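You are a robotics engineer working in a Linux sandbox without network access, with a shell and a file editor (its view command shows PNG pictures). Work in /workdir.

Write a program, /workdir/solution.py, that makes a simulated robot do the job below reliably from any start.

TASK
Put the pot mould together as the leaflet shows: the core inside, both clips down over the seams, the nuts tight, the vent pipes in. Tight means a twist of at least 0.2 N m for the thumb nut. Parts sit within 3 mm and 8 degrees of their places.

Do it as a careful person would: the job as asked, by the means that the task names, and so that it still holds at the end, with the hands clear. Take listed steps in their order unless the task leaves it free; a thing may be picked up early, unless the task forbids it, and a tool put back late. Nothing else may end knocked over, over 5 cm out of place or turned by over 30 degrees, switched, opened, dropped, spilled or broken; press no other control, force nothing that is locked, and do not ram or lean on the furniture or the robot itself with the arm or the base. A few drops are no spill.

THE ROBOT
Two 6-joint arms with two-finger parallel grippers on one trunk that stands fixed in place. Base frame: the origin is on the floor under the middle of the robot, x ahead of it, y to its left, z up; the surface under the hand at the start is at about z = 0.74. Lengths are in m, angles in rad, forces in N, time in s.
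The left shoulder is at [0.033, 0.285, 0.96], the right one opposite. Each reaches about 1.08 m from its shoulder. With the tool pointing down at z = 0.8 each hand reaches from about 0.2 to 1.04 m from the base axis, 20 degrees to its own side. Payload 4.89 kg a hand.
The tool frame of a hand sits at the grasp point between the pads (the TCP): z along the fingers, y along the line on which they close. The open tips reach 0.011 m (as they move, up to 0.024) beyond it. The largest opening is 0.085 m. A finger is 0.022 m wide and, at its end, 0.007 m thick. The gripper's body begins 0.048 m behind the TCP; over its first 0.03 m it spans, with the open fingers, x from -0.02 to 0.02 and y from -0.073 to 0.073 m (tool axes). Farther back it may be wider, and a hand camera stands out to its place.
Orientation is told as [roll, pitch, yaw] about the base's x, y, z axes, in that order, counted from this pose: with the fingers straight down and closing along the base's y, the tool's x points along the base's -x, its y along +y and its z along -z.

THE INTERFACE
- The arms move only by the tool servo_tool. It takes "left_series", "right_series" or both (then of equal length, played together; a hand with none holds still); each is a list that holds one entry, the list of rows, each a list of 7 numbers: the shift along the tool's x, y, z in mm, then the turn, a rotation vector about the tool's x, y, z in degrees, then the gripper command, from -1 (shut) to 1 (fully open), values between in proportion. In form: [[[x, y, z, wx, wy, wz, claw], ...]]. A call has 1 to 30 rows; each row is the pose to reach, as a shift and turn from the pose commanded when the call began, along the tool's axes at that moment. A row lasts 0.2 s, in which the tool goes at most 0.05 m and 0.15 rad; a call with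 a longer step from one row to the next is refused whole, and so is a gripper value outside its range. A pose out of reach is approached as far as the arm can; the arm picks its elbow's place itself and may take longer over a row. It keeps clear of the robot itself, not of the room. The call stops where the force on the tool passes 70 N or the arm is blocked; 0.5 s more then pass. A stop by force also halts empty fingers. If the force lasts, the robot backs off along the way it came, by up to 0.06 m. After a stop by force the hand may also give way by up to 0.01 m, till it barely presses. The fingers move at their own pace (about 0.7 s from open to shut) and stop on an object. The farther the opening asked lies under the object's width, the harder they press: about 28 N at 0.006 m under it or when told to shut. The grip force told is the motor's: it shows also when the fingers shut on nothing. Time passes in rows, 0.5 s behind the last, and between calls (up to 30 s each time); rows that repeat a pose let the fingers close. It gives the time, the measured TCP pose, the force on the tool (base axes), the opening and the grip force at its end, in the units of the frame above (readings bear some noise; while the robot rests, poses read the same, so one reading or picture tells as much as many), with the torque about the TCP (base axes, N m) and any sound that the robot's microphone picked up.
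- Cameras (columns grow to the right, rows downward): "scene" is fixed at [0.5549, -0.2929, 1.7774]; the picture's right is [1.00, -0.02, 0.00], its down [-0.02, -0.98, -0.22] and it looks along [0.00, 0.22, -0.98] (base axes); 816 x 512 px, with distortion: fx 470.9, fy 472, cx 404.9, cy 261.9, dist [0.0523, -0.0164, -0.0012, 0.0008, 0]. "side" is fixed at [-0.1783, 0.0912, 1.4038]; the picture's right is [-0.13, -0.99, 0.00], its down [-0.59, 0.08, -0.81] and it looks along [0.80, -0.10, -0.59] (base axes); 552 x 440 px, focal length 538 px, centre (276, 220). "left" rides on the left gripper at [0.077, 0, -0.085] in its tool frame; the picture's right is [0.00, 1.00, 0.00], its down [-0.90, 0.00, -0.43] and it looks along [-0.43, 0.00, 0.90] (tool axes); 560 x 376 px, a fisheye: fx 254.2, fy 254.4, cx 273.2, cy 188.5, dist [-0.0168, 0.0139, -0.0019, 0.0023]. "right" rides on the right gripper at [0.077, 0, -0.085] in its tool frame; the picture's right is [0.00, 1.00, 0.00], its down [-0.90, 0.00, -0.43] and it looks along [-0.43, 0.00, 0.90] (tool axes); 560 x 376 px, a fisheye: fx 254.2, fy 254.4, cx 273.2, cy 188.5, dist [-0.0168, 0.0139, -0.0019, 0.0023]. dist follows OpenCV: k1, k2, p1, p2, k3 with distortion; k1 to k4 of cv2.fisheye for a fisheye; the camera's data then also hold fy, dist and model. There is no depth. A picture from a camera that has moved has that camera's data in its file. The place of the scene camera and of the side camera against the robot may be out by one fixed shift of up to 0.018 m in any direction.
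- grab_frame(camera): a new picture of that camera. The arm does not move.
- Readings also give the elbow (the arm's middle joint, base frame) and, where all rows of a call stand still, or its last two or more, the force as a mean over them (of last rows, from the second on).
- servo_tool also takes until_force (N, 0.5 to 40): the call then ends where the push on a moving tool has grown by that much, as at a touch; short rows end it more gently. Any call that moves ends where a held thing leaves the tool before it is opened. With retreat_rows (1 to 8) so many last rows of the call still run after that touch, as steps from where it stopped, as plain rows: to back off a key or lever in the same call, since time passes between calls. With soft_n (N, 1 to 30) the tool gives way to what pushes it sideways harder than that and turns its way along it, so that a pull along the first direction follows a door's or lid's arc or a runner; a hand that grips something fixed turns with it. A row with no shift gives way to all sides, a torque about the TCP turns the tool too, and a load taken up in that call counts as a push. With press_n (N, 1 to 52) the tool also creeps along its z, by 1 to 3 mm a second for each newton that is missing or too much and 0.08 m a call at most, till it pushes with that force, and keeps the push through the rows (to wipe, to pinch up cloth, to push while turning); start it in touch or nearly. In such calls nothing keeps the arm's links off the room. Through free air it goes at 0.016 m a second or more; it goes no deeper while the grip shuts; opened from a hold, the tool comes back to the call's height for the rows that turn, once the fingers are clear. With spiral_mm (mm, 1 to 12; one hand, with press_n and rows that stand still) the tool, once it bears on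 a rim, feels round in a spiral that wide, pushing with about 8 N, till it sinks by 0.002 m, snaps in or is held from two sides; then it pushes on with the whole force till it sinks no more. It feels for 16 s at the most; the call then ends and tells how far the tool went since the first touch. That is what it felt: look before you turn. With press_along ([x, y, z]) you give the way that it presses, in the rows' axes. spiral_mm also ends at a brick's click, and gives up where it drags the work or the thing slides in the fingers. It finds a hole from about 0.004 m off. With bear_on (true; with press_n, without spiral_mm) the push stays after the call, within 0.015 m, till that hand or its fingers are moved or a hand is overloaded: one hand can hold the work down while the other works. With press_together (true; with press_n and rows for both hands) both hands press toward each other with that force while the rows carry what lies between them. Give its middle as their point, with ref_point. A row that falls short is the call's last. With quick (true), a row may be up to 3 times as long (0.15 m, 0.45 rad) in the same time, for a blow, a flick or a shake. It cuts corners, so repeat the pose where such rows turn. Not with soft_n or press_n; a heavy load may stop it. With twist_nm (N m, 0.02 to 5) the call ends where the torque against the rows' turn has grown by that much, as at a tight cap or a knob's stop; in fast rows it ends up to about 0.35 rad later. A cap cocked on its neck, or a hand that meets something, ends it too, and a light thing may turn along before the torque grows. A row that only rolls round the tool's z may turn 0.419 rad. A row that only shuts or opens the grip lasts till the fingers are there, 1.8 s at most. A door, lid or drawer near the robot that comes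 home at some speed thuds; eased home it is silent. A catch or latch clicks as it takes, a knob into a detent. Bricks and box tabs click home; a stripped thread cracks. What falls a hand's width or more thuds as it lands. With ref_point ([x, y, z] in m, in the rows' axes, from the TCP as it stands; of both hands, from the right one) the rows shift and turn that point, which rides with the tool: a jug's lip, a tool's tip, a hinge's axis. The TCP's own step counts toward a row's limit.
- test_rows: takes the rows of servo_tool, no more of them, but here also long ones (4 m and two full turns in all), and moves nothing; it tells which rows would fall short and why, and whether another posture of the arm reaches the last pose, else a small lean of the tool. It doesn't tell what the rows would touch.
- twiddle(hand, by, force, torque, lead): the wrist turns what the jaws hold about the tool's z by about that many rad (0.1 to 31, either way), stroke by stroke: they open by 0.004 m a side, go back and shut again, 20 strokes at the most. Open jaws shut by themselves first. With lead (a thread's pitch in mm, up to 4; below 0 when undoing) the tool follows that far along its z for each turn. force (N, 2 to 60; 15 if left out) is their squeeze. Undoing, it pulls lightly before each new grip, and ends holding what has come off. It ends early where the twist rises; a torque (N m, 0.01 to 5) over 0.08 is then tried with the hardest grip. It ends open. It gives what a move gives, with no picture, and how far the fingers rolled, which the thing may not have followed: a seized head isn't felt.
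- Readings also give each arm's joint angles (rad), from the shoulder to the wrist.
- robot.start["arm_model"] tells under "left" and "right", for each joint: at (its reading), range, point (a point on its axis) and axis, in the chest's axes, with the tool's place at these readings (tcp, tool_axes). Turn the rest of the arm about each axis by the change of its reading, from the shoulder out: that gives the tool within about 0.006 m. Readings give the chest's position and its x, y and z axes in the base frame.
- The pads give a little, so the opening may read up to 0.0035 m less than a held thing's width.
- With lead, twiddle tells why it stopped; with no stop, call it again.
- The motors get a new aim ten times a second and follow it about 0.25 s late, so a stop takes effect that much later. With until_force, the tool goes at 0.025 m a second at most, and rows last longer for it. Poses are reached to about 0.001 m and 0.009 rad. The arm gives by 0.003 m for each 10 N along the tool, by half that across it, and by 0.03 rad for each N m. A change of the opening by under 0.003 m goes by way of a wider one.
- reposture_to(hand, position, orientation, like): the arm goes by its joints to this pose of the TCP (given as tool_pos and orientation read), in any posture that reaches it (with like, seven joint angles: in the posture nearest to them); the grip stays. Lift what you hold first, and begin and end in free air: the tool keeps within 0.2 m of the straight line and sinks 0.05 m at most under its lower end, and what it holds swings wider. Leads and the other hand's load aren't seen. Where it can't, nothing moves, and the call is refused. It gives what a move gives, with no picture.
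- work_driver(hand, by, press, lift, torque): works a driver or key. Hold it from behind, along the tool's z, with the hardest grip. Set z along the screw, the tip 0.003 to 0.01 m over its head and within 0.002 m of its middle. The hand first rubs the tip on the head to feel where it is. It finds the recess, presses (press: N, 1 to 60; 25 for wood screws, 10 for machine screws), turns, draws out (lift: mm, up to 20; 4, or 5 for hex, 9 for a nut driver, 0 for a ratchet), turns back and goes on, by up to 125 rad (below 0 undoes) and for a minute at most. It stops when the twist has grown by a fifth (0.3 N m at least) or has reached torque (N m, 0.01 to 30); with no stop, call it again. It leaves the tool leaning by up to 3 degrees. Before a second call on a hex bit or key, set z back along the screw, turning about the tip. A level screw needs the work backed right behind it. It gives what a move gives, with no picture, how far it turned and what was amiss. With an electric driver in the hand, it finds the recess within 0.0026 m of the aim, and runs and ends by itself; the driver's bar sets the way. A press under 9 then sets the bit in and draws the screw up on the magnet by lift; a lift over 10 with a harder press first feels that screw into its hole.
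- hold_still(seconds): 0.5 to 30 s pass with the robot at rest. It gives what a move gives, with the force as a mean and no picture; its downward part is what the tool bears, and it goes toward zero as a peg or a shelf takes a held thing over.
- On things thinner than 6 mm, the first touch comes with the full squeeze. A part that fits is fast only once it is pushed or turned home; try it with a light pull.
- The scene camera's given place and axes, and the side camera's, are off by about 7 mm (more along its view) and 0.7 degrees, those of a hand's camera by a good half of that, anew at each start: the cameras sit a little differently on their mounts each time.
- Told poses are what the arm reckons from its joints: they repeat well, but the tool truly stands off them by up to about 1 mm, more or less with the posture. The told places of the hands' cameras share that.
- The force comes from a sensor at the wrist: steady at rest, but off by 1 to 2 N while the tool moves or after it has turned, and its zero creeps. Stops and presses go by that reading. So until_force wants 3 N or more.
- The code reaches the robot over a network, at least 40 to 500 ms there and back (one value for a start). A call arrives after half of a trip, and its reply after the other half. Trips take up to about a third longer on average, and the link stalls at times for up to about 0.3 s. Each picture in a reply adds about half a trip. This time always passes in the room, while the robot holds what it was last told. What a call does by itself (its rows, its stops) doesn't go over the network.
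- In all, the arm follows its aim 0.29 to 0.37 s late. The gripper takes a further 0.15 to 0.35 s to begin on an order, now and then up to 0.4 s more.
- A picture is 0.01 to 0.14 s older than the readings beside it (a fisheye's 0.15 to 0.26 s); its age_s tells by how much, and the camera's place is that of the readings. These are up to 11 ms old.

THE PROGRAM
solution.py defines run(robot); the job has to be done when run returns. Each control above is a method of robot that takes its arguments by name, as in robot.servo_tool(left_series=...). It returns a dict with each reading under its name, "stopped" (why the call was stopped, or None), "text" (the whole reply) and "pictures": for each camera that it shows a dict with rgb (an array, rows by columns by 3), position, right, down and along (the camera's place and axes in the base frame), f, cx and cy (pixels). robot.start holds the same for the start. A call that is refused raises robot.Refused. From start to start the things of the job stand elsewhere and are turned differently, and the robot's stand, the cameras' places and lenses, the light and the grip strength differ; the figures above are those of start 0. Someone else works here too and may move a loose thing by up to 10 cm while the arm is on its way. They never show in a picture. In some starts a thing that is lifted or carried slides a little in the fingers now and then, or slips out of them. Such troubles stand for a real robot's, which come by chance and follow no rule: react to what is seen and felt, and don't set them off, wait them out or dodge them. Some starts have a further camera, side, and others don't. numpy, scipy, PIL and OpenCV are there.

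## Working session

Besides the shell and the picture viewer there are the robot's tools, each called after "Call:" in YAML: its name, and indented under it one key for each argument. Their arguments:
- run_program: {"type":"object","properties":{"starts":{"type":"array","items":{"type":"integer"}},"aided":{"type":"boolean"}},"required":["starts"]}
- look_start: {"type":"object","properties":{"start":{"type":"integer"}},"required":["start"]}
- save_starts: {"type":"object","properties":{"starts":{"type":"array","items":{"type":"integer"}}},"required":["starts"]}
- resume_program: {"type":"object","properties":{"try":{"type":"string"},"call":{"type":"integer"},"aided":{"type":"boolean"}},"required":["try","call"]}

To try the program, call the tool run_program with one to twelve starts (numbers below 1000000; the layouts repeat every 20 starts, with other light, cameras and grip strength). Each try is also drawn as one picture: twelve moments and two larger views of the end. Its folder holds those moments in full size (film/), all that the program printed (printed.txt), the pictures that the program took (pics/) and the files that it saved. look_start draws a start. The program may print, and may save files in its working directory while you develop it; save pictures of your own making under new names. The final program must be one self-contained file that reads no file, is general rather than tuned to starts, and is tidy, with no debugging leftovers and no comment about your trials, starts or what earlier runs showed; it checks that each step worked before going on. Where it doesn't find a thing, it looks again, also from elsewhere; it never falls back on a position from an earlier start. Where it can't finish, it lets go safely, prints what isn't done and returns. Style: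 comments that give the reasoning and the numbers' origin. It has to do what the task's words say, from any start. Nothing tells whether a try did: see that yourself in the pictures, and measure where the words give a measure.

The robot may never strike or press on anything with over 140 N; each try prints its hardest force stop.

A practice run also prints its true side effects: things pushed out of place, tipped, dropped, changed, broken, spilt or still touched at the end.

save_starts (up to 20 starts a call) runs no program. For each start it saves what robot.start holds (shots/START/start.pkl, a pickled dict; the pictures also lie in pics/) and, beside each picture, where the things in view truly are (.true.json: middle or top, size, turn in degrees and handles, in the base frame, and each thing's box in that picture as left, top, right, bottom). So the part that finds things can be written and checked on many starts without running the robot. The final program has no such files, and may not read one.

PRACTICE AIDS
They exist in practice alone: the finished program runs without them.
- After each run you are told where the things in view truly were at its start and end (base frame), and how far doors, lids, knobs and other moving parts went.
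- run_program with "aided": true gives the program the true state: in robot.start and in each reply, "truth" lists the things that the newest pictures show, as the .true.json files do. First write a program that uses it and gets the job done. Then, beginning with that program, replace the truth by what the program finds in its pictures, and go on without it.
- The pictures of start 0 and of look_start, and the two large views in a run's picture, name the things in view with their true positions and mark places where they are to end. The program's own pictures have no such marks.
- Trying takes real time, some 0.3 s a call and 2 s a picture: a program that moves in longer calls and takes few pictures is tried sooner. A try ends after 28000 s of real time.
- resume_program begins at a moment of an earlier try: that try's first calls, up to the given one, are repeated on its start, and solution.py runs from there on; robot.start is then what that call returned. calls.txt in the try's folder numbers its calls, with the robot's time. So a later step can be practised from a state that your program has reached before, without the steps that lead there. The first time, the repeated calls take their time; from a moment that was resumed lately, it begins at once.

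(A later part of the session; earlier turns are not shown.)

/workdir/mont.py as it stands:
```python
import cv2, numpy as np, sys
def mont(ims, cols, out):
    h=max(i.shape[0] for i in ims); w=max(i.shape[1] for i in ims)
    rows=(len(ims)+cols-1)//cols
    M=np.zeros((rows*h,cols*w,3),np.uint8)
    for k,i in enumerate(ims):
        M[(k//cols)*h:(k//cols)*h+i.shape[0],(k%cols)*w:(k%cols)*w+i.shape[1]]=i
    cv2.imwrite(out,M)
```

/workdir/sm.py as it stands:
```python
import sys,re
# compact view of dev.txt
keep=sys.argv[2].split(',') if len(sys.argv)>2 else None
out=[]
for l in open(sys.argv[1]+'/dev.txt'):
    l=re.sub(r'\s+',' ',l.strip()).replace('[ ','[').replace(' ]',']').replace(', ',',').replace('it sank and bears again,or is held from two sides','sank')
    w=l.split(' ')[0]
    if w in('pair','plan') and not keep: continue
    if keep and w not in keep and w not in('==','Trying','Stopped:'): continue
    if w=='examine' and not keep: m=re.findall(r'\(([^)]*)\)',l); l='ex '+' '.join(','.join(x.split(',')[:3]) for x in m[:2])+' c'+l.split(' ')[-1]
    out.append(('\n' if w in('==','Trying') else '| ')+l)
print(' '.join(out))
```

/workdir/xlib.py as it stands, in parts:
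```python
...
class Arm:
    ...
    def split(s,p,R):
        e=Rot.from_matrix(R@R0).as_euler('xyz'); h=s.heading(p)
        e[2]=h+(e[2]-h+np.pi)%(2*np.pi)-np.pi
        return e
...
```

```bash
cd /workdir; grep -n "" runs/008_start48/calls.txt | sed -n '372,392p' | cut -c1-260; for s in 40 42 45; do echo; echo START $s; python3 sm.py runs/008_start$s down,spiral,in,Trying | sed 's/stopped in row 3 ([a-z]* hand): //; s/; the commanded pose is now the measured one//g' | cut -c1-420; done
```

```text
372:372 736.1 s grab_frame
373:373 739.3 s servo_tool
374:374 739.4 s grab_frame
375:375 741.0 s servo_tool
376:376 741.1 s grab_frame
377:377 743.6 s servo_tool
378:378 743.7 s grab_frame
379:379 745.2 s servo_tool
380:380 745.3 s grab_frame
381:381 748.2 s servo_tool
382:382 749.1 s servo_tool
383:383 750.8 s servo_tool
384:384 754.1 s servo_tool
385:385 755.3 s servo_tool
386:386 755.4 s grab_frame
387:387 756.9 s servo_tool
388:388 757.0 s grab_frame
389:389 761.4 s servo_tool
390:390 766.3 s servo_tool
391:391 766.4 s grab_frame
392:392 768.0 s servo_tool

START 40

== core t 66 | in hand [0.1 -0.1] 0.1 foot [0.2 -0. -0.1] 0.88 1.0 | in hand [0.2 -0.2] 0.3 foot [0.4 0. -0.2] 0.88 1.0 | down [0.2 -0.2 0.] 
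== half t 111 | in hand [0.2 -0.2] 0.2 foot [0.3 0. -0.1] 0.85 0.95 | down [0.4 0.3 58.1] | spiral [1.7 0.2 0.] sank 
== half t 152 | in hand [-0. 0.] -0.2 foot [-0.1 0. 0.2] 0.86 0.98 | down [0.5 0.3 58.] | spiral [1.4 -0.8 45.] sank | spiral [1.1 -1.7 44.3] None | in hand [0. 0.] -0.3 foot [-0.1 -0. 0.3] 0.72 0.97 | down [0.4 0.4 57.9] | spiral [1.3 -1.1 44.8] stopped in row 3 (left hand): sank | spiral [0.5 -1.1 44.8] stopped in row 3 (left hand): sank | in hand [0. 0.] -0.1 foot [-0. 0. 0.1] 0.7 0.98 | down [-0.2 -0. 57.8] | spi
== clip t 247 | in hand [0.2 -0.1] 0.0 foot [0.2 0. -0.1] 0.81 1.0 | down [-0.5 -0.2 -0.] 
== clip t 286 | in hand [0.3 1.8] -2.5 foot [-1.1 0. 1.8] 0.8 1.0 | down [0.4 -0.6 -1.3] 
== plate t 332 | in hand [0.1 -0.1] 0.1 foot [0.1 0. -0.1] 0.64 0.99 | down [-0. 0. 18.3] | spiral [1.5 -1.3 3.7] sank | spiral [1.6 0.1 -0.6] stopped in row 3 (right hand): sank 
== nut t 389 | in hand [-0.3 0.5] -0.0 foot [-0.3 0. 0.5] 0.9 0.94 | down [0.2 0.6 0.8] 
== nut t 437 | in hand [-0.7 0.9] -0.1 foot [-0.7 0. 0.9] 0.87 0.9 | down [0.3 -1. 0.] 
== pipe t 482 | in hand [1.1 -1.] -0.8 foot [0.3 0. -1.] 0.8 1.0 | in hand [0.4 -0.8] -0.3 foot [0.1 -0. -0.8] 0.62 1.0 | down [-0.1 0.2 -0.2] 
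== pipe t 526 | in hand [1.5 -1.4] -0.8 foot [0.8 0. -1.5] 0.64 0.99 | in hand [1.3 -1.3] -0.3 foot [1. 0. -1.3] 0.54 1.0 | down [0.2 -0.1 -0.1]

START 42

== core t 64 | in hand [1.7 -0.1] -4.2 foot [-0.6 0. -0.1] 0.7 1.0 | in hand [-0. 0.] 0.1 foot [0.1 0. 0.] 0.79 1.0 | down [0.6 0.2 0.] 
== half t 108 | in hand [0.1 -0.1] 0.0 foot [0.1 0. -0.] 0.96 0.96 | down [0.3 0.2 57.8] | spiral [1. 0.5 -0.3] sank 
== half t 151 | in hand [1.6 0.9] -4.3 foot [-1.5 0. 5.2] 0.97 0.97 | down [0.8 0.1 57.5] | spiral [1.7 -0.2 -0.1] sank 
== clip t 196 | in hand [-0.1 0.3] 0.5 foot [0.2 0. 0.3] 0.81 1.0 | down [-0.4 0.1 -0.4] 
== clip t 236 | in hand [0. -0.] 0.1 foot [0. 0. -0.] 0.84 1.0 | down [0.5 -0.2 -0.3] 
== plate t 272 | in hand [-0. 0.] 0.1 foot [0. 0. 0.] 0.76 0.98 | down [-0.2 0.1 19.] | spiral [1.2 -1.2 -0.2] sank 
== nut t 320 | in hand [-0.6 1.] -0.7 foot [-1. 0. 1.] 0.85 0.98 | down [0.2 -0.4 1.4] 
== nut t 368 
Trying again: the nut has fallen over. 
== nut t 405 | in hand [0.9 3.7] 0.9 foot [1.3 -0. 3.7] 0.81 0.98 | down [0.6 2. 1.9] 
== pipe t 448 | in hand [7.5 -8.6] 2.9 foot [10.5 0. -8.7] 0.32 0.99 | in hand [0.7 -2.2] 0.6 foot [1.3 0. -2.2] 0.64 1.0 | down [0. 0.1 -0.4] 
== pipe t 493 | in hand [0.4 -0.5] -0.2 foot [0.2 0. -0.5] 0.72 1.0 | in hand [0.9 -1.] -0.2 foot [0.7 0. -1.] 0.64 1.0 | down [0.4 -0.1 -0.2]

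START 45

== core t 63 | in hand [-0.2 6.8] 1.1 foot [0.3 0. 6.8] 0.85 1.0 | in hand [-0.1 -0.] 0.0 foot [-0.1 0. -0.] 0.89 1.0 | down [0.2 0.1 14.3] | spiral [0.2 0.2 -0.2] sank 
== half t 104 | in hand [-1.3 0.5] 4.4 foot [1.8 0. 4.8] 0.98 0.98 | down [0.9 0.5 0.8] 
== half t 141 
Trying again: the half is no longer where it was seen. 
== half t 156 | in hand [-0.7 0.2] 2.6 foot [1.1 0. 2.8] 0.9 0.98 | down [-0.5 -0.1 58.2] | spiral [-1.6 0.7 0.2] sank 
== clip t 195 | in hand [0.1 -0.1] 0.1 foot [0.2 0. -0.1] 0.83 1.0 | down [-0.4 -0.1 -0.2] 
== clip t 230 | in hand [-0.6 0.5] 0.3 foot [-0.4 0. 0.6] 0.82 1.0 | down [0.1 -0.3 -0.1] 
== plate t 267 | in hand [-0.1 0.2] -0.1 foot [-0.1 0. 0.2] 0.72 0.97 | down [0.7 0.6 19.2] | spiral [1.5 -1.3 -0.3] sank 
== nut t 314 | in hand [-0.2 0.4] -0.4 foot [-0.4 0. 0.4] 0.79 0.96 | down [-0.1 -0.7 2.] 
== nut t 350 | in hand [-0.1 0.1] 0.2 foot [-0.1 0. 0.1] 0.91 0.98 | down [0.5 0.2 0.7] 
== pipe t 388 | in hand [-1. 0.9] 0.5 foot [-0.5 0. 0.9] 0.74 1.0 | in hand [-0.2 -0.] 0.5 foot [0.3 -0. -0.] 0.63 1.0 | down [-0.2 -0.2 0.3] 
== pipe t 429 | in hand [-0.3 0.] 0.2 foot [-0.1 0. 0.] 0.7 1.0 | in hand [-0.3 0.2] 0.1 foot [-0.3 -0. 0.2] 0.6 1.0 | down [-0.2 0.5 -0.2]
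```

```bash
cd /workdir; python3 sm.py runs/008_start40 | sed 's/stopped in row 3 ([a-z]* hand): //g; s/; the commanded pose is now the measured one//g' | sed -n 3,4p; python3 sm.py runs/008_start45 | sed -n 4,4p; sed -n '/t 368/,/t 405/p' runs/008_start42/dev.txt | cut -c1-200; sed -n '/t 678/,/t 751/p' runs/008_start48/dev.txt | cut -c1-200 | head -20; ls runs/008_start48/pics | sed -n '200,215p' | tr '\n' ' '; grep -n "67[89]\.\|68[0-9]\." runs/008_start48/calls.txt
```

```text
== half t 111 | ex 21.4,0.87,1.0 c0.95 | ex 14.4,0.9,1.0 c1.0 | held [-58.7 0.7 37.7] 0.86 w 20.1 bias [-0.6 0.5 0.] | in hand [0.2 -0.2] 0.2 foot [0.3 0. -0.1] 0.85 0.95 | base [-0.1 -0.5] 0.79 427 | down [0.4 0.3 58.1] | spiral [1.7 0.2 0.] sank | press [1.9 0.1 0.] | base [-0.1 -0.1] 0.92 476 | after [-0.3 0. 0.3 -0.] 0.92 0.97 
== half t 152 | ex 20.4,0.94,1.0 c0.78 | ex 19.5,0.91,1.0 c0.78 | held [59.1 1. 38.1] 0.81 w 20.1 bias [0. -0.2 0.] | in hand [-0. 0.] -0.2 foot [-0.1 0. 0.2] 0.86 0.98 | base [0.3 0.5] 0.75 818 | down [0.5 0.3 58.] | spiral [1.4 -0.8 45.] sank | spiral [1.1 -1.7 44.3] None | in hand [0. 0.] -0.3 foot [-0.1 -0. 0.3] 0.72 0.97 | base [-0.2 -0.6] 0.75 889 | down [0.4 0.4 57.9] | spiral [1.3 -1.1 44.8] sank | spiral [0.5 -1.1 44.8] sank | in hand [0. 0.] -0.1 foot [-0. 0. 0.1] 0.7 0.98 | base [0.2 0.5] 0.8 877 | down [-0.2 -0. 57.8] | spiral [0.8 0.7 0.1] sank | press [0.8 0.7 -0.] | base [0.2 0.2] 0.64 896 | after [0.4 -0.9 -0.6 -0.] 0.95 0.62 
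== half t 141 | ex 20.6,0.81,1.0 c0.92 | ex 1.2,0.07,1.0 c0.44 
== nut t 368
   pair [ 289.4 -179.1  749.8] 2.4 0.84 0.8
   examine [ 287.5 -180.1  751.7] [(8.4, 0.59, 0.6, 0.6), (8.2, 0.58, 0.6, 1.2), (8.2, 0.58, 0.6, -0.0), (7.7, 0.5, -1.0, 3.1)] 0.73
   plan [0.9, 0.9, 3.9, 3.9]
   examine [ 287.7 -180.3  751.7] [(7.4, 0.55, 0.6, 0.6), (6.6, 0.48, 0.6, 0.0), (6.3, 0.41, -1.0, -3.1), (6.0, 0.44, 0.0, 0.9)] 0.98
Trying again: the nut has fallen over.
== nut t 405
== pipe t 678
   pair [ 721.9 -158.5  803.4] 4.5 0.48 0.48
   pair [486.8 -43.4 786.2] 3.0 0.54 0.54
   pair [ 727.3 -162.6  794.3] 1.7 0.54 0.57
   pair [429.9 -10.9 845.2] 0.1 0.53 0.65
   pair [490.5 -32.6 763.1] 5.2 0.48 0.54
   pair [ 722.7 -160.2  801. ] 3.7 0.51 0.48
   pair [ 738.9 -163.2  778.1] 1.9 0.52 0.59
   pair [ 558.3 -209.7  792.5] 3.6 0.57 0.66
   pair [ 570.  -217.1  773.3] 1.1 0.57 0.47
   pair [432.4  -3.5 836.7] 0.5 0.87 0.89
Trying again: the right hand did not arrive: it fell short.
== pipe t 751
367_right.png 369_right.json 369_right.png 371_right.json 371_right.png 375_right.json 375_right.png 377_right.json 377_right.png 381_right.json 381_right.png 389_right.json 389_right.png 392_left.json 392_left.png 394_left.json 347:347 683.8 s servo_tool
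348:348 688.8 s servo_tool
349:349 688.9 s grab_frame
```

```bash
cd /workdir; cat > pv.py <<'E'
import sys,glob,cv2
from mont import mont
# pv.py out cols run:call run:call ...  (first picture at or after the call; t<sec> picks by time; +n further pictures)
ims=[]
for a in sys.argv[3:]:
    run,c=a.split(':'); n=1
    if '+' in c: c,n=c.split('+'); n=int(n)
    d=glob.glob(f'runs/{run}*')[0]
    if c[0]=='t': c=next(l.split()[0] for l in open(d+'/calls.txt') if l[0].isdigit() and float(l.split()[1])>=float(c[1:]))
    fs=sorted((int(f.split('/')[-1].split('_')[0]),f) for f in glob.glob(d+'/pics/*.png'))
    for k,f in [x for x in fs if x[0]>=int(c)][:n]:
        im=cv2.imread(f); im=cv2.resize(im,(560,376),interpolation=cv2.INTER_AREA) if im.shape[1]>560 else im
        cv2.putText(im,f'{run}:{k}',(4,14),0,.5,(0,255,255),1); ims.append(im)
mont(ims,int(sys.argv[2]),f'v/{sys.argv[1]}.png')
E
python3 pv.py a 3 008_start48:349+3 008_start42:t369+3 008_start45:t142+3; sed -n '347,356p' runs/008_start48/calls.txt
```

```text
347 683.8 s servo_tool
348 688.8 s servo_tool
349 688.9 s grab_frame
350 690.5 s servo_tool
351 690.5 s grab_frame
352 696.2 s servo_tool
353 700.0 s servo_tool
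354 700.1 s grab_frame
355 701.6 s servo_tool
356 701.8 s grab_frame
```

View /workdir/v/a.png

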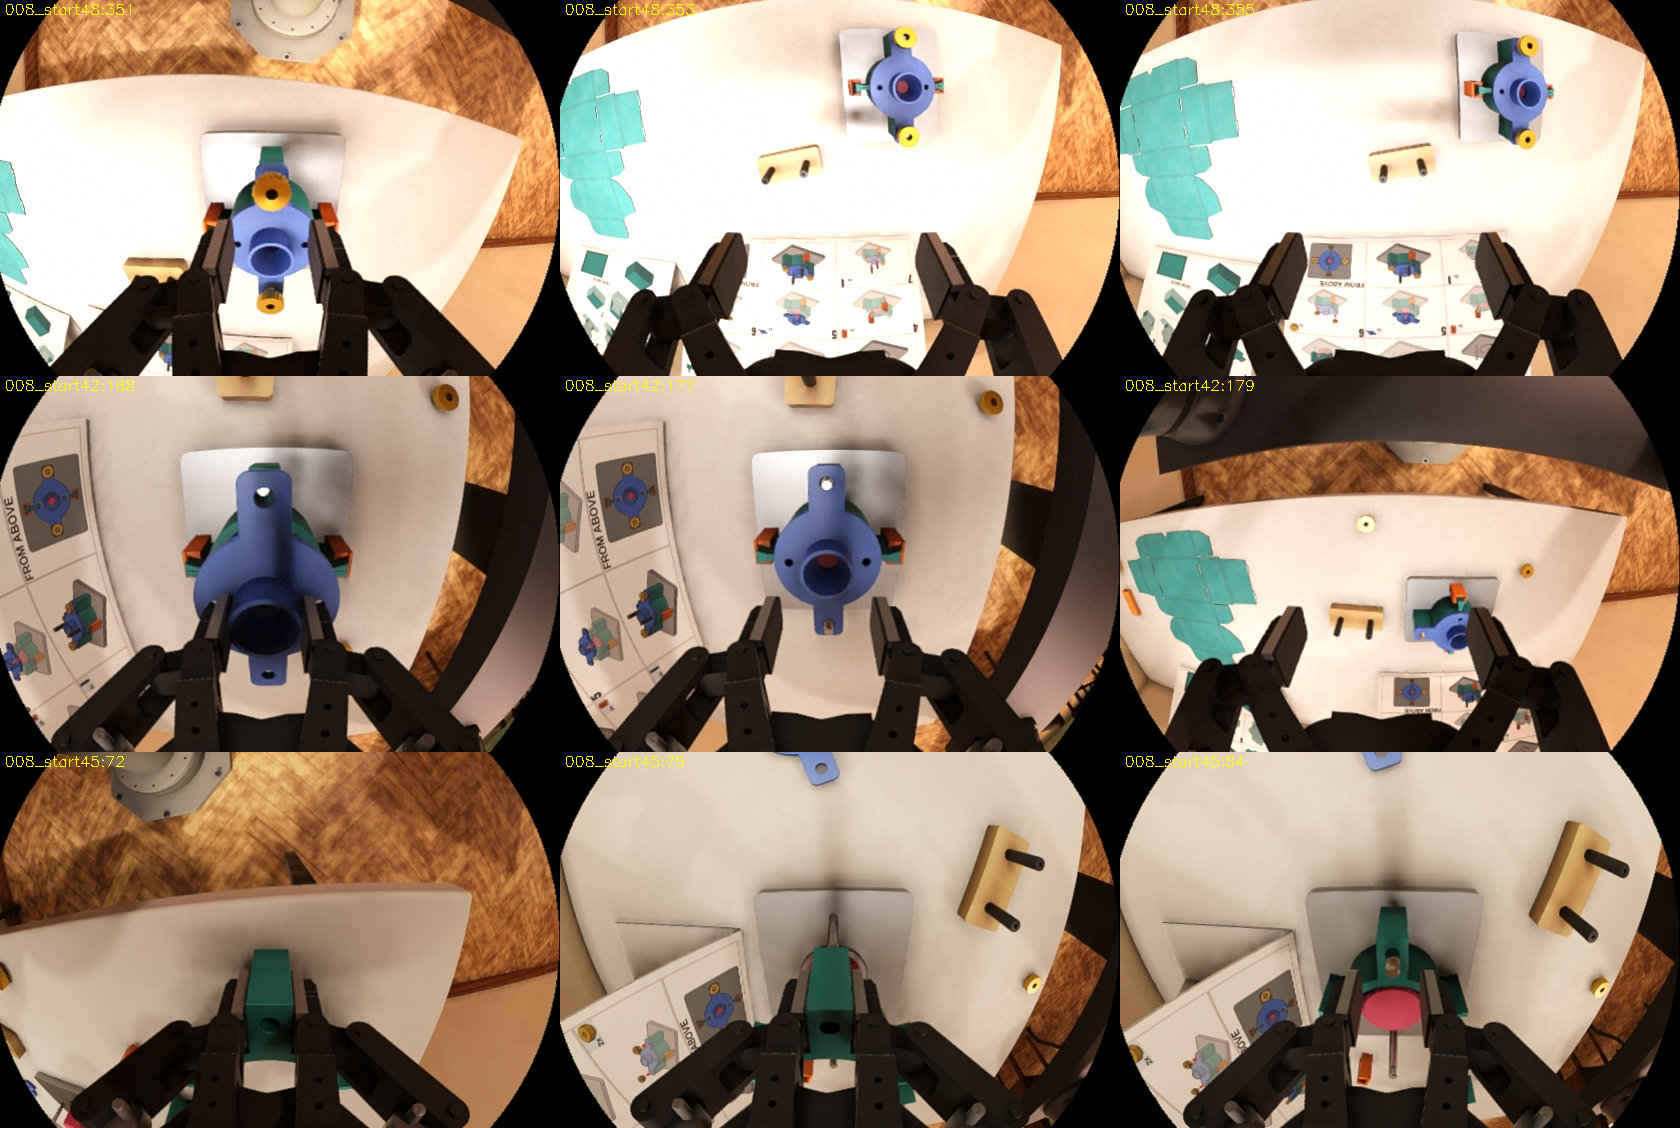

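```bash
cd /workdir && ls && wc -l src/*.py && cat src/a_geom.py src/b_shape.py src/c_models.py
```

```text
__pycache__
build.py
cal2.pkl
data.py
dev.py
dimfit.py
m1.py
m2.py
mock.py
mont.py
pics
pv.py
runs
shots
show_starts.py
sm.py
solution.py
src
start0
t_find.py
v
x1.pkl
xlib.py
   64 src/a_geom.py
  131 src/b_shape.py
   33 src/c_models.py
    7 src/c_models0.py
  151 src/d_view.py
  149 src/e_arm.py
  192 src/f_find.py
  479 src/g_job.py
   89 src/x_exp.py
   17 src/x_survey.py
   25 src/z_dev.py
 1337 total
import itertools
import math

import cv2
import numpy as np
from scipy import ndimage
from scipy.optimize import least_squares
from scipy.spatial.transform import Rotation

# ---------------------------------------------------------------- poses (4 x 4, mm)

TABLE = 740.0  # height of the table top, from the task


def shift(x=0.0, y=0.0, z=0.0):
    pose = np.eye(4)
    pose[:3, 3] = x, y, z
    return pose


def turn(x=0.0, y=0.0, z=0.0):
    """The pose turned by this rotation vector."""
    pose = np.eye(4)
    pose[:3, :3] = Rotation.from_rotvec([x, y, z]).as_matrix()
    return pose


def nudge(six):
    """Three shifts and a rotation vector as one pose."""
    return shift(*six[:3]) @ turn(*six[3:])


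def inv(pose):
    return np.linalg.inv(pose)


def carry(pose, points):
    return np.asarray(points, float) @ pose[:3, :3].T + pose[:3, 3]


def place_of(pose):
    return pose[:3, 3].copy()


def yaw_of(pose):
    return math.atan2(pose[1, 0], pose[0, 0])


def turn_of(pose):
    return Rotation.from_matrix(pose[:3, :3]).as_rotvec()


def wrap(angle):
    return (angle + math.pi) % math.tau - math.pi


def norm(vector):
    return float(np.linalg.norm(vector))


def unit(vectors):
    return vectors / np.maximum(np.linalg.norm(vectors, axis=-1, keepdims=True), 1e-9)


# ---------------------------------------------------------------- shapes


def arc(radius, start=0.0, end=math.tau, at=(0.0, 0.0)):
    angles = np.linspace(start, end, max(4, int(abs(end - start) * 7)))
    return np.c_[np.cos(angles), np.sin(angles)] * radius + at


def ring(radius, at=(0.0, 0.0)):
    return arc(radius, at=at)[:-1]


def bore(radius, at=(0.0, 0.0)):
    """A hole: its outline runs clockwise, so that its wall faces inward."""
    return ring(radius, at)[::-1]


def is_solid(outline):
    return cv2.contourArea(np.float32(outline[:, :2]), True) > 0


def slab(half_x, half_y, corner):
    signs = ((1, 1), (-1, 1), (-1, -1), (1, -1))
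    return np.vstack([arc(corner, k * math.pi / 2, (k + 1) * math.pi / 2,
                          (sx * (half_x - corner), sy * (half_y - corner)))
                      for k, (sx, sy) in enumerate(signs)])


def along(a, b, spacing):
    """Evenly spread points on the line from a to b."""
    count = max(1, round(norm(b - a) / spacing))
    return a + np.outer((np.arange(count) + 0.5) / count, b - a)


def prism(outline, low, high):
    return (low, outline), (high, outline)


class Shape:
    """A solid made of walls, each a stack of (height, outline) from the bottom up.

    It tells which of its edges a camera sees, and what it hides.
    """

    CELL = 0.5  # mm, of the maps of its lower and upper surface

    def __init__(self, *walls, spacing=1.5):
        stacks = [np.array([np.c_[outline, np.full(len(outline), z)] for z, outline in wall]) for wall in walls]
        self.walls = [stack[k:k + 2] for stack in stacks for k in range(len(stack) - 1)]
        self.solids = [wall for wall in self.walls if is_solid(wall[0])]
        self.corners = np.vstack([rim for stack in stacks for rim in stack])
        self.low, self.high = self.corners.min(0), self.corners.max(0)
        self.middle = (self.low + self.high) / 2
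        self.radius = np.linalg.norm(self.corners - self.middle, axis=1).max()
        self.edges = np.vstack([self._sample_edges(stack, spacing) for stack in stacks])
        self._map_surfaces()
        self._sample_skin()

    @staticmethod
    def _sample_edges(stack, spacing):
        """Points on a wall's edges, each with its direction and the normals of its two faces."""
        rows = []
        faces = unit(np.cross(np.roll(stack, -1, 1)[:-1] - stack[:-1], np.diff(stack, axis=0)))
        cap = np.broadcast_to((0, 0, 1), faces[0].shape)
        for rim, below, above in zip(stack, (-cap, *faces), (*faces, cap)):
            closed = np.vstack([rim, rim[:1]])
            run = np.r_[0, np.cumsum(np.linalg.norm(np.diff(closed, axis=0), axis=1))]
            for s in np.arange(spacing / 2, run[-1], spacing):
                k = np.searchsorted(run, s) - 1
                way = unit(closed[k + 1] - closed[k])
                rows.append(np.r_[closed[k] + way * (s - run[k]), way, below[k], above[k]])
        for lower, upper, face in zip(stack, stack[1:], faces):
            for k, (a, b) in enumerate(zip(lower, upper)):
                rows += [np.r_[p, unit(b - a), face[k], face[k - 1]] for p in along(a, b, spacing)]
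        return np.array(rows)

    def _map_surfaces(self):
        size = np.ceil((self.high - self.low)[:2] / self.CELL).astype(int) + 3
        self.under, self.over = np.full(size, np.inf), np.full(size, -np.inf)
        for lower, upper in self.walls:
            for f in np.linspace(0, 1, 9):
                rim = lower + f * (upper - lower)
                cells = np.zeros(size, np.uint8)
                outline = ((rim[:, :2] - self.low[:2]) / self.CELL + 1)[:, ::-1]
                cv2.fillPoly(cells, [np.round(outline * 16).astype(np.int32)], 1, shift=4)
                if is_solid(lower):
                    inside = cv2.erode(cells, np.ones((3, 3), np.uint8)) > 0
                    self.under[inside] = np.minimum(self.under[inside], rim[0, 2])
                    self.over[inside] = np.maximum(self.over[inside], rim[0, 2])
                else:
                    self.over[cells > 0] = np.minimum(self.over[cells > 0], lower[0, 2])

    def _sample_skin(self):
        """Points spread over its whole surface."""
        step = max(1.5, self.radius / 16)
        grid = np.stack(np.meshgrid(*(np.arange(a + 0.7, b, step) for a, b in zip(self.low, self.high))), -1)
        grid = grid.reshape(-1, 3)[self.holds(grid.reshape(-1, 3))]
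        buried = np.all([self.holds(grid + way * step) for way in (*np.eye(3), *-np.eye(3))], 0)
        self.skin = grid[~buried]

    def holds(self, points):
        """Which of these points lie inside."""
        cell = np.rint((points[..., :2] - self.low[:2]) / self.CELL + 1).astype(int)
        i = np.clip(cell[..., 0], 0, self.over.shape[0] - 1)
        j = np.clip(cell[..., 1], 0, self.over.shape[1] - 1)
        return (points[..., 2] > self.under[i, j] + 0.2) & (points[..., 2] < self.over[i, j] - 0.2)

    def hides(self, points, eye):
        """Which of these points it hides from the eye (both in its own frame)."""
        rays = unit(eye - points)
        with np.errstate(divide="ignore", invalid="ignore"):
            ends = np.stack([(self.low - points) / rays, (self.high - points) / rays])
        near = np.maximum(np.nanmax(ends.min(0), axis=1), 0.5)
        far = np.minimum(np.nanmin(ends.max(0), axis=1), np.linalg.norm(eye - points, axis=1))
        hidden = near < far
        if hidden.any():
            depth = np.linspace(near[hidden], far[hidden], 80).T[..., None]
            hidden[hidden] = self.holds(points[hidden, None] + depth * rays[hidden, None]).any(1)
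        return hidden

    def seen_edges(self, eye):
        """Points on creases and outlines that the eye sees, with their directions."""
        rays = eye - self.edges[:, :3]
        first = (rays * self.edges[:, 6:9]).sum(1) > 0
        second = (rays * self.edges[:, 9:12]).sum(1) > 0
        crease = (self.edges[:, 6:9] * self.edges[:, 9:12]).sum(1) < 0.85
        edges = self.edges[(first != second) | (first & crease)]
        edges = edges[~self.hides(edges[:, :3], eye)]
        return edges[:, :3], edges[:, 3:6]



def half_outline():
    side = np.vstack([[[72, 10]], arc(41, math.asin(10 / 41), math.acos(2.9 / 41)),
                      [[2.9, 49], [5.8, 59], [0, 59]]])
    return np.vstack([side, arc(34.3, math.pi / 2, -math.pi / 2), side[::-1] * (1, -1)])


def clip_outline(lead_in):
    jaw = np.array([[7.1 + lead_in, 3.3 + lead_in], [3.9 + lead_in, -7.4], [11, -7.4], [11, 7.4]])
    return np.vstack([jaw, jaw[::-1] * (-1, 1)])


def plate_outline():
    reach = math.asin(13 / 41.8)
    side = np.vstack([arc(6, 0, math.pi / 2, (67, 7)), arc(41.8, reach, math.pi - reach),
                      arc(6, math.pi / 2, math.pi, (-67, 7))])
    return np.vstack([side, -side])


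# Sizes in mm, measured by fitting these shapes to close-ups. Each part's origin is on its
# underside: the halves' on the pot's axis, the others' in their middle.
STUDS = ((60, 0), (-60, 0))
VENTS = ((0, 30), (0, -30))
BASE = Shape(prism(slab(85, 72, 8), 0, 14), prism(ring(33.9), 14, 18), ((18, ring(4.7)), (36, ring(4.3))),
             *((*prism(ring(3.9, at), 14, 80.7), (82.7, ring(3, at))) for at in STUDS), spacing=2)
CORE = Shape(((0, ring(27.1)), (35.2, ring(25.6)), (38, ring(23.9))))
HALF = Shape(prism(half_outline(), 0, 50), prism(bore(4.75, STUDS[0]), 0, 50))
CLIP = Shape(((0, clip_outline(1.5)), *prism(clip_outline(0), 3, 37), (40, clip_outline(1.5))), spacing=1)
PLATE = Shape(prism(plate_outline(), 0, 8), prism(ring(19), 8, 30), prism(bore(16.4), 20, 30),
              *(prism(bore(4.7, at), 0, 8) for at in STUDS), *(prism(bore(3.4, at), 0, 8) for at in VENTS))
NUT = Shape(prism(ring(9), 0, 5.4), prism(ring(13), 5.4, 15), prism(bore(4.3), 0, 15), spacing=1)
PIPE = Shape(((0, ring(2.2)), (8, ring(3))), prism(ring(5.8), 8, 53), spacing=1)
RACK = Shape(prism(slab(50, 22, 6), 0, 20))
```

```bash
cd /workdir && cat src/d_view.py src/e_arm.py
```

```text
# ---------------------------------------------------------------- pictures


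class View:
    """One picture with its camera. `told` is the camera's pose as the robot tells it."""

    def __init__(self, picture, mount=None):
        self.rgb = np.asarray(picture["rgb"])
        axes = np.array([picture["right"], picture["down"], picture["along"]], float).T
        self.told = shift(*np.array(picture["position"]) * 1000)
        self.told[:3, :3] = Rotation.from_matrix(axes).as_matrix()
        self.pose = self.told if mount is None else self.told @ mount
        self.focal = np.array([picture["f"], picture.get("fy", picture["f"])], float)
        self.centre = np.array([picture["cx"], picture["cy"]], float)
        self.fisheye = picture.get("model") == "fisheye"
        self.dist = np.array(picture.get("dist", np.zeros(5)), float)
        self.size = np.array(self.rgb.shape[1::-1])
        self.smooth = cv2.GaussianBlur(self.rgb.astype(np.float32), (0, 0), 0.6)
        self.screens = []  # (shape, pose) of what is known to stand in the way
        self._tones = None

    def tones(self):
        """Hue (degrees), saturation and brightness, with the pale table taken as white."""
        if self._tones is None:
            high, low = self.smooth.max(2), self.smooth.min(2)
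            pale = (low > 0.62 * high) & (high > 110) & (high < 250)
            white = np.median(self.smooth[pale], 0) if pale.any() else 200
            self._tones = cv2.split(cv2.cvtColor(np.float32(self.smooth / white), cv2.COLOR_RGB2HSV))
        return self._tones

    def lens(self, points):
        """Pixels of points given in the camera's frame."""
        k = self.dist
        if self.fisheye:
            r = np.maximum(np.hypot(points[..., 0], points[..., 1]), 1e-9)
            a = np.arctan2(r, points[..., 2])
            s = a * a
            flat = points[..., :2] * (a * (1 + s * (k[0] + s * (k[1] + s * (k[2] + s * k[3])))) / r)[..., None]
        else:
            flat = np.clip(points[..., :2] / np.maximum(points[..., 2:], 1.0), -1.3, 1.3)
            x, y = flat[..., 0], flat[..., 1]
            s = x * x + y * y
            flat = flat * (1 + s * (k[0] + s * (k[1] + s * k[4])))[..., None] + np.stack(
                [2 * k[2] * x * y + k[3] * (s + 2 * x * x), k[2] * (s + 2 * y * y) + 2 * k[3] * x * y], -1)
        return flat * self.focal + self.centre

    def pixels(self, points):
        return self.lens(carry(inv(self.pose), points))

    def ground(self, pixels, height):
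        """Where the rays through these pixels meet a level plane."""
        camera = np.array([[self.focal[0], 0, self.centre[0]], [0, self.focal[1], self.centre[1]], [0, 0, 1]])
        undo = cv2.fisheye.undistortPoints if self.fisheye else cv2.undistortPoints
        flat = undo(np.asarray(pixels, float).reshape(-1, 1, 2), camera, self.dist)[:, 0]
        rays = np.c_[flat, np.ones(len(flat))] @ self.pose[:3, :3].T
        eye = place_of(self.pose)
        return eye + rays * ((height - eye[2]) / np.minimum(rays[:, 2], -1e-3))[:, None]

    def inside(self, pixels, margin=3):
        good = ((pixels > margin) & (pixels < self.size - 1 - margin)).all(-1)
        if self.fisheye:  # its round field ends about 1.08 rad from the axis
            good &= np.linalg.norm((pixels - self.centre) / self.focal, axis=-1) < 1.05
        return good

    def sample(self, image, pixels):
        flat = pixels.reshape(-1, pixels.shape[-2], 2).astype(np.float32)
        values = cv2.remap(image, flat, None, cv2.INTER_CUBIC, borderMode=cv2.BORDER_REPLICATE)
        return values.reshape(pixels.shape[:-1] + image.shape[2:])

    def open_to(self, points, others=()):
        """Which of these points are in the picture and not behind something known."""
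        good = self.inside(self.pixels(points))
        for shape, pose in (*self.screens, *others):
            back = inv(pose)
            good[good] = ~shape.hides(carry(back, points[good]), carry(back, place_of(self.pose)))
        return good


class Trace:
    """The edges of one shape as one picture shows them near a guessed pose."""

    def __init__(self, view, shape, pose, others, reach):
        self.view = view
        points, ways = shape.seen_edges(carry(inv(pose), place_of(view.pose)))
        at = view.pixels(carry(pose, points))
        tangent = view.pixels(carry(pose, points + ways)) - at
        scale = view.focal[0] / np.linalg.norm(carry(pose, points) - place_of(view.pose), axis=1)
        # An edge that points at the camera has no direction in the picture.
        keep = view.open_to(carry(pose, points), others) & (np.linalg.norm(tangent, axis=1) > 0.3 * scale)
        self.points, at, tangent = points[keep], at[keep], unit(tangent[keep])
        self.normal = tangent[:, ::-1] * (1, -1)
        self.target, self.weight = at, np.zeros(len(at))
        if len(at):
            self._search(at, tangent, reach)

    def _search(self, at, tangent, reach):
        """Takes for each point the strongest change of colour across its edge, nearer ones first."""
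        steps = np.arange(-reach - 1, reach + 1.01, 0.25)
        line = at[:, None] + steps[:, None] * self.normal[:, None]
        profile = sum(self.view.sample(self.view.smooth, line + s * tangent[:, None]) for s in (-1, 0, 1)) / 3
        slope = np.linalg.norm(profile[:, 4:] - profile[:, :-4], axis=2)
        steps = steps[2:-2]
        mid = slope[:, 1:-1]
        peaks = (mid >= slope[:, :-2]) & (mid > slope[:, 2:])
        merit = peaks * np.minimum(mid, 25 + 0.2 * mid) * np.exp(-(steps[1:-1] / reach) ** 2)
        k, rows = merit.argmax(1) + 1, np.arange(len(at))
        a, b, c = slope[rows, k - 1], slope[rows, k], slope[rows, k + 1]
        offset = steps[k] + 0.125 * (a - c) / np.minimum(a - 2 * b + c, -1e-6)
        # Grain alone gives slopes of up to about 4 grey levels a pixel.
        self.weight = np.clip((b - 4) / 14, 0, 1) * (merit.max(1) > 0)
        self.target = at + np.where(self.weight > 0, offset, 0)[:, None] * self.normal

    def misses(self, camera, pose):
        """Pixels by which each edge point misses its match."""
        return ((self.view.lens(carry(inv(camera) @ pose, self.points)) - self.target) * self.normal).sum(1)


def fit(stage, spread, reaches=(5, 3, 2, 1.5, 1.5)):
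    """Moves shapes (and cameras) till their edges lie on those in the pictures.

    stage(x) lists (view, camera pose, [(shape, pose), ...]) for the unknowns x, which start at
    zero and are expected within `spread`. Returns x, each shape's share of matched edges and
    the number of edge points that were in view.
    """
    spread = np.asarray(spread, float)
    x = np.zeros(len(spread))
    for reach in reaches:
        traces = []
        for view, camera, things in stage(x):
            view.pose = camera
            traces += [Trace(view, shape, pose, things[:k] + things[k + 1:], reach)
                       for k, (shape, pose) in enumerate(things)]
        strength = np.concatenate([trace.weight for trace in traces])

        def misses(at):
            pairs = [(camera, pose) for _, camera, things in stage(at) for _, pose in things]
            return np.concatenate([trace.misses(*pair) for trace, pair in zip(traces, pairs)])

        miss = misses(x)
        slopes = np.stack([(misses(x + step) - miss) / 1e-3 for step in np.diag(spread * 1e-3)], 1)
        change = np.zeros(len(x))
        for width in (reach, reach / 2, reach / 3, reach / 3):
            # Neighbouring points share their errors, so each counts as one of 0.7 px.
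            weight = strength / (1 + ((miss + slopes @ change) / width) ** 2) ** 2 / 0.7 ** 2
            change = -np.linalg.solve(slopes.T @ (slopes * weight[:, None]) + np.eye(len(x)),
                                      slopes.T @ (miss * weight) + x / spread)
        x = x + change * spread
    matched = (np.abs(misses(x)) < 0.8) * np.minimum(2 * strength, 1)
    return x, float(matched.mean()) if len(matched) else 0.0, len(matched)


# ---------------------------------------------------------------- arms

DOWN = turn(y=math.pi)  # the tool with its fingers straight down and no yaw
WRIST = 2.85  # the last joint turns 3.05 rad either way; the rest is margin


class Trouble(Exception):
    """A step did not work; it may be tried again."""


def upright(x, y, z, yaw):
    return shift(x, y, z) @ turn(z=yaw) @ DOWN


def claw_for(width):
    return float(np.clip(width / 42.5 - 1, -1, 1))


def tip_reach(width):
    """How far the tips stand beyond the TCP: they swing on 57 mm links, from 24 mm to 11 mm."""
    return math.sqrt(57 ** 2 - (width / 2 - 5.5) ** 2) - 33


def hand_boxes(width):
    """The hand as boxes (low corner, high corner) in the tool's frame."""
    tip, gap = tip_reach(width), width / 2
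    boxes = [((-42, -42, -260), (42, 42, -75)),  # body and wrist
             ((40, -16, -112), (95, 16, -68)),  # camera
             ((-68, -18, -135), (-40, 18, -90))]  # plug at the back
    for low, high in (((-11, gap, tip - 14), (11, gap + 8, tip)),  # finger, from the tip up
                      ((-11, gap, tip - 38), (11, gap + 15, tip - 14)),
                      ((-19, max(gap - 4, 4), -78), (19, 52 + gap / 2, tip - 38))):
        boxes += [(low, high), ((low[0], -high[1], low[2]), (high[0], -low[1], high[2]))]
    return np.array(boxes, float)


class Box:
    """A box as a screen in front of a camera."""

    def __init__(self, low, high):
        self.low, self.high = low, high

    def hides(self, points, eye):
        with np.errstate(divide="ignore", invalid="ignore"):
            ends = np.stack([self.low - points, self.high - points]) / (eye - points)
        return np.maximum(np.nanmax(ends.min(0), axis=1), 0) < np.minimum(np.nanmin(ends.max(0), axis=1), 1)


class Arm:
    def __init__(self, robot, name):
        self.robot, self.name = robot, name
        self.side = 1 if name == "left" else -1
        self.reply = robot.start
        self.aim = self.pose()  # the commanded pose, from which rows count
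        self.claw = 1.0
        self.lens_on_tool = inv(self.aim) @ View(robot.start["pictures"][name]).told
        self.mount = np.eye(4)  # the camera's true pose, from its told one
        self.off_centre = 0.0  # where along the tool's y the fingers were last seen to meet
        self.root = np.array(robot.start["arm_model"][name]["point"][0][:2]) * 1000

    def read(self, what):
        return np.array(self.reply[f"{self.name}_{what}"], float)

    def pose(self):
        pose = shift(*self.read("tool_pos") * 1000)
        pose[:3, :3] = Rotation.from_euler("xyz", self.read("orientation")).as_matrix()
        return pose @ DOWN

    def width(self):
        return float(self.read("gripper_width")) * 1000

    def heading(self, place):
        """The yaw at which the wrist is in the middle of its range; it sits 133 mm beside the arm."""
        x, y = place[:2] - self.root
        return math.atan2(y, x) + self.side * math.asin(min(1, 133 / math.hypot(x, y)))

    def angles(self, pose):
        """A pose's lean (about the level axes, as yawed) and its yaw within the wrist's range."""
        turned = pose @ DOWN
        x, y, z, w = Rotation.from_matrix(turned[:3, :3]).as_quat()
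        heading = self.heading(place_of(pose))
        yaw = heading + wrap(2 * math.atan2(z, w) - heading)
        return np.r_[turn_of(turn(z=-yaw) @ turned)[:2], yaw]

    def wrist(self, pose):
        return self.angles(pose)[2] - self.heading(place_of(pose))

    def line(self, start, end, step):
        """Poses from one to the other, never turning through the wrist's end stop."""
        a, b = (np.r_[place_of(pose), self.angles(pose)] for pose in (start, end))
        count = int(max(norm((b - a)[:3]) / step, (norm((b - a)[3:5]) + abs((b - a)[5])) / 0.14)) + 1
        return [shift(*p[:3]) @ turn(z=p[5]) @ turn(*p[3:5]) @ DOWN for p in np.linspace(a, b, count + 1)[1:]]

    def play(self, poses, **options):
        """Runs through these poses. Returns why it stopped, if it did."""
        for first in range(0, len(poses), 30):
            batch = poses[first:first + 30]
            steps = [inv(self.aim) @ pose for pose in batch]
            rows = [[*map(float, place_of(s)), *map(float, np.degrees(turn_of(s))), self.claw] for s in steps]
            self.reply = self.robot.servo_tool(**{f"{self.name}_series": [rows]}, **options)
            lag = inv(batch[-1]) @ self.pose()
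            if self.reply["stopped"] or norm(place_of(lag)) > 2.5 or norm(turn_of(lag)) > 0.02:
                self.aim = self.pose()
                if "left the tool" in (self.reply["stopped"] or ""):
                    raise Trouble("the part slipped out of the fingers")
                return self.reply["stopped"] or "it fell short"
            # Joints stick by a fraction of a millimetre either way, so one reading tells only a
            # little about where the commanded pose is.
            self.aim = batch[-1] @ nudge(0.3 * np.r_[place_of(lag), turn_of(lag)])
        return None

    def go(self, *targets, step=35, halts=True):
        """Through free air, by way of these poses. Halting at each keeps it from cutting corners."""
        for _ in range(3):
            poses = [self.aim]
            for target in targets:
                if norm(place_of(inv(poses[-1]) @ target)) > 0.05 or norm(turn_of(inv(poses[-1]) @ target)) > 1e-3:
                    upward = bool(target[2, 3] > poses[-1][2, 3] + 5)
                    poses += self.line(poses[-1], target, step) + [target] * (halts or upward)
            why = self.play(poses[1:] + [targets[-1]] * (not halts or len(poses) == 1))
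            if not why:
                return
            if self.reply["stopped"] or norm(place_of(self.aim) - place_of(targets[-1])) > 10:
                break
            targets = targets[-1:]
        raise Trouble(f"the {self.name} hand did not arrive: {why}")

    def touch(self, target, force):
        """Goes gently toward a pose; True if it met something on the way."""
        return bool(self.play(self.line(self.aim, target, 5) + [target], until_force=force))

    def press(self, force, **options):
        """Pushes straight down."""
        down = [float(v) for v in -self.aim[2, :3]]
        self.play([self.aim] * 3, press_n=force, press_along=down, **options)
        self.aim = self.pose()

    def grip(self, width):
        self.claw = claw_for(width)
        self.play([self.aim])

    def look(self):
        view = View(self.robot.grab_frame(camera=self.name)["pictures"][self.name], self.mount)
        view.tool = view.told @ inv(self.lens_on_tool)
        view.screens = [(Box(low - (1, 0, 1), high + (1, 0, 1)), view.tool)
                        for low, high in hand_boxes(self.width())[3:]]
        return view
```

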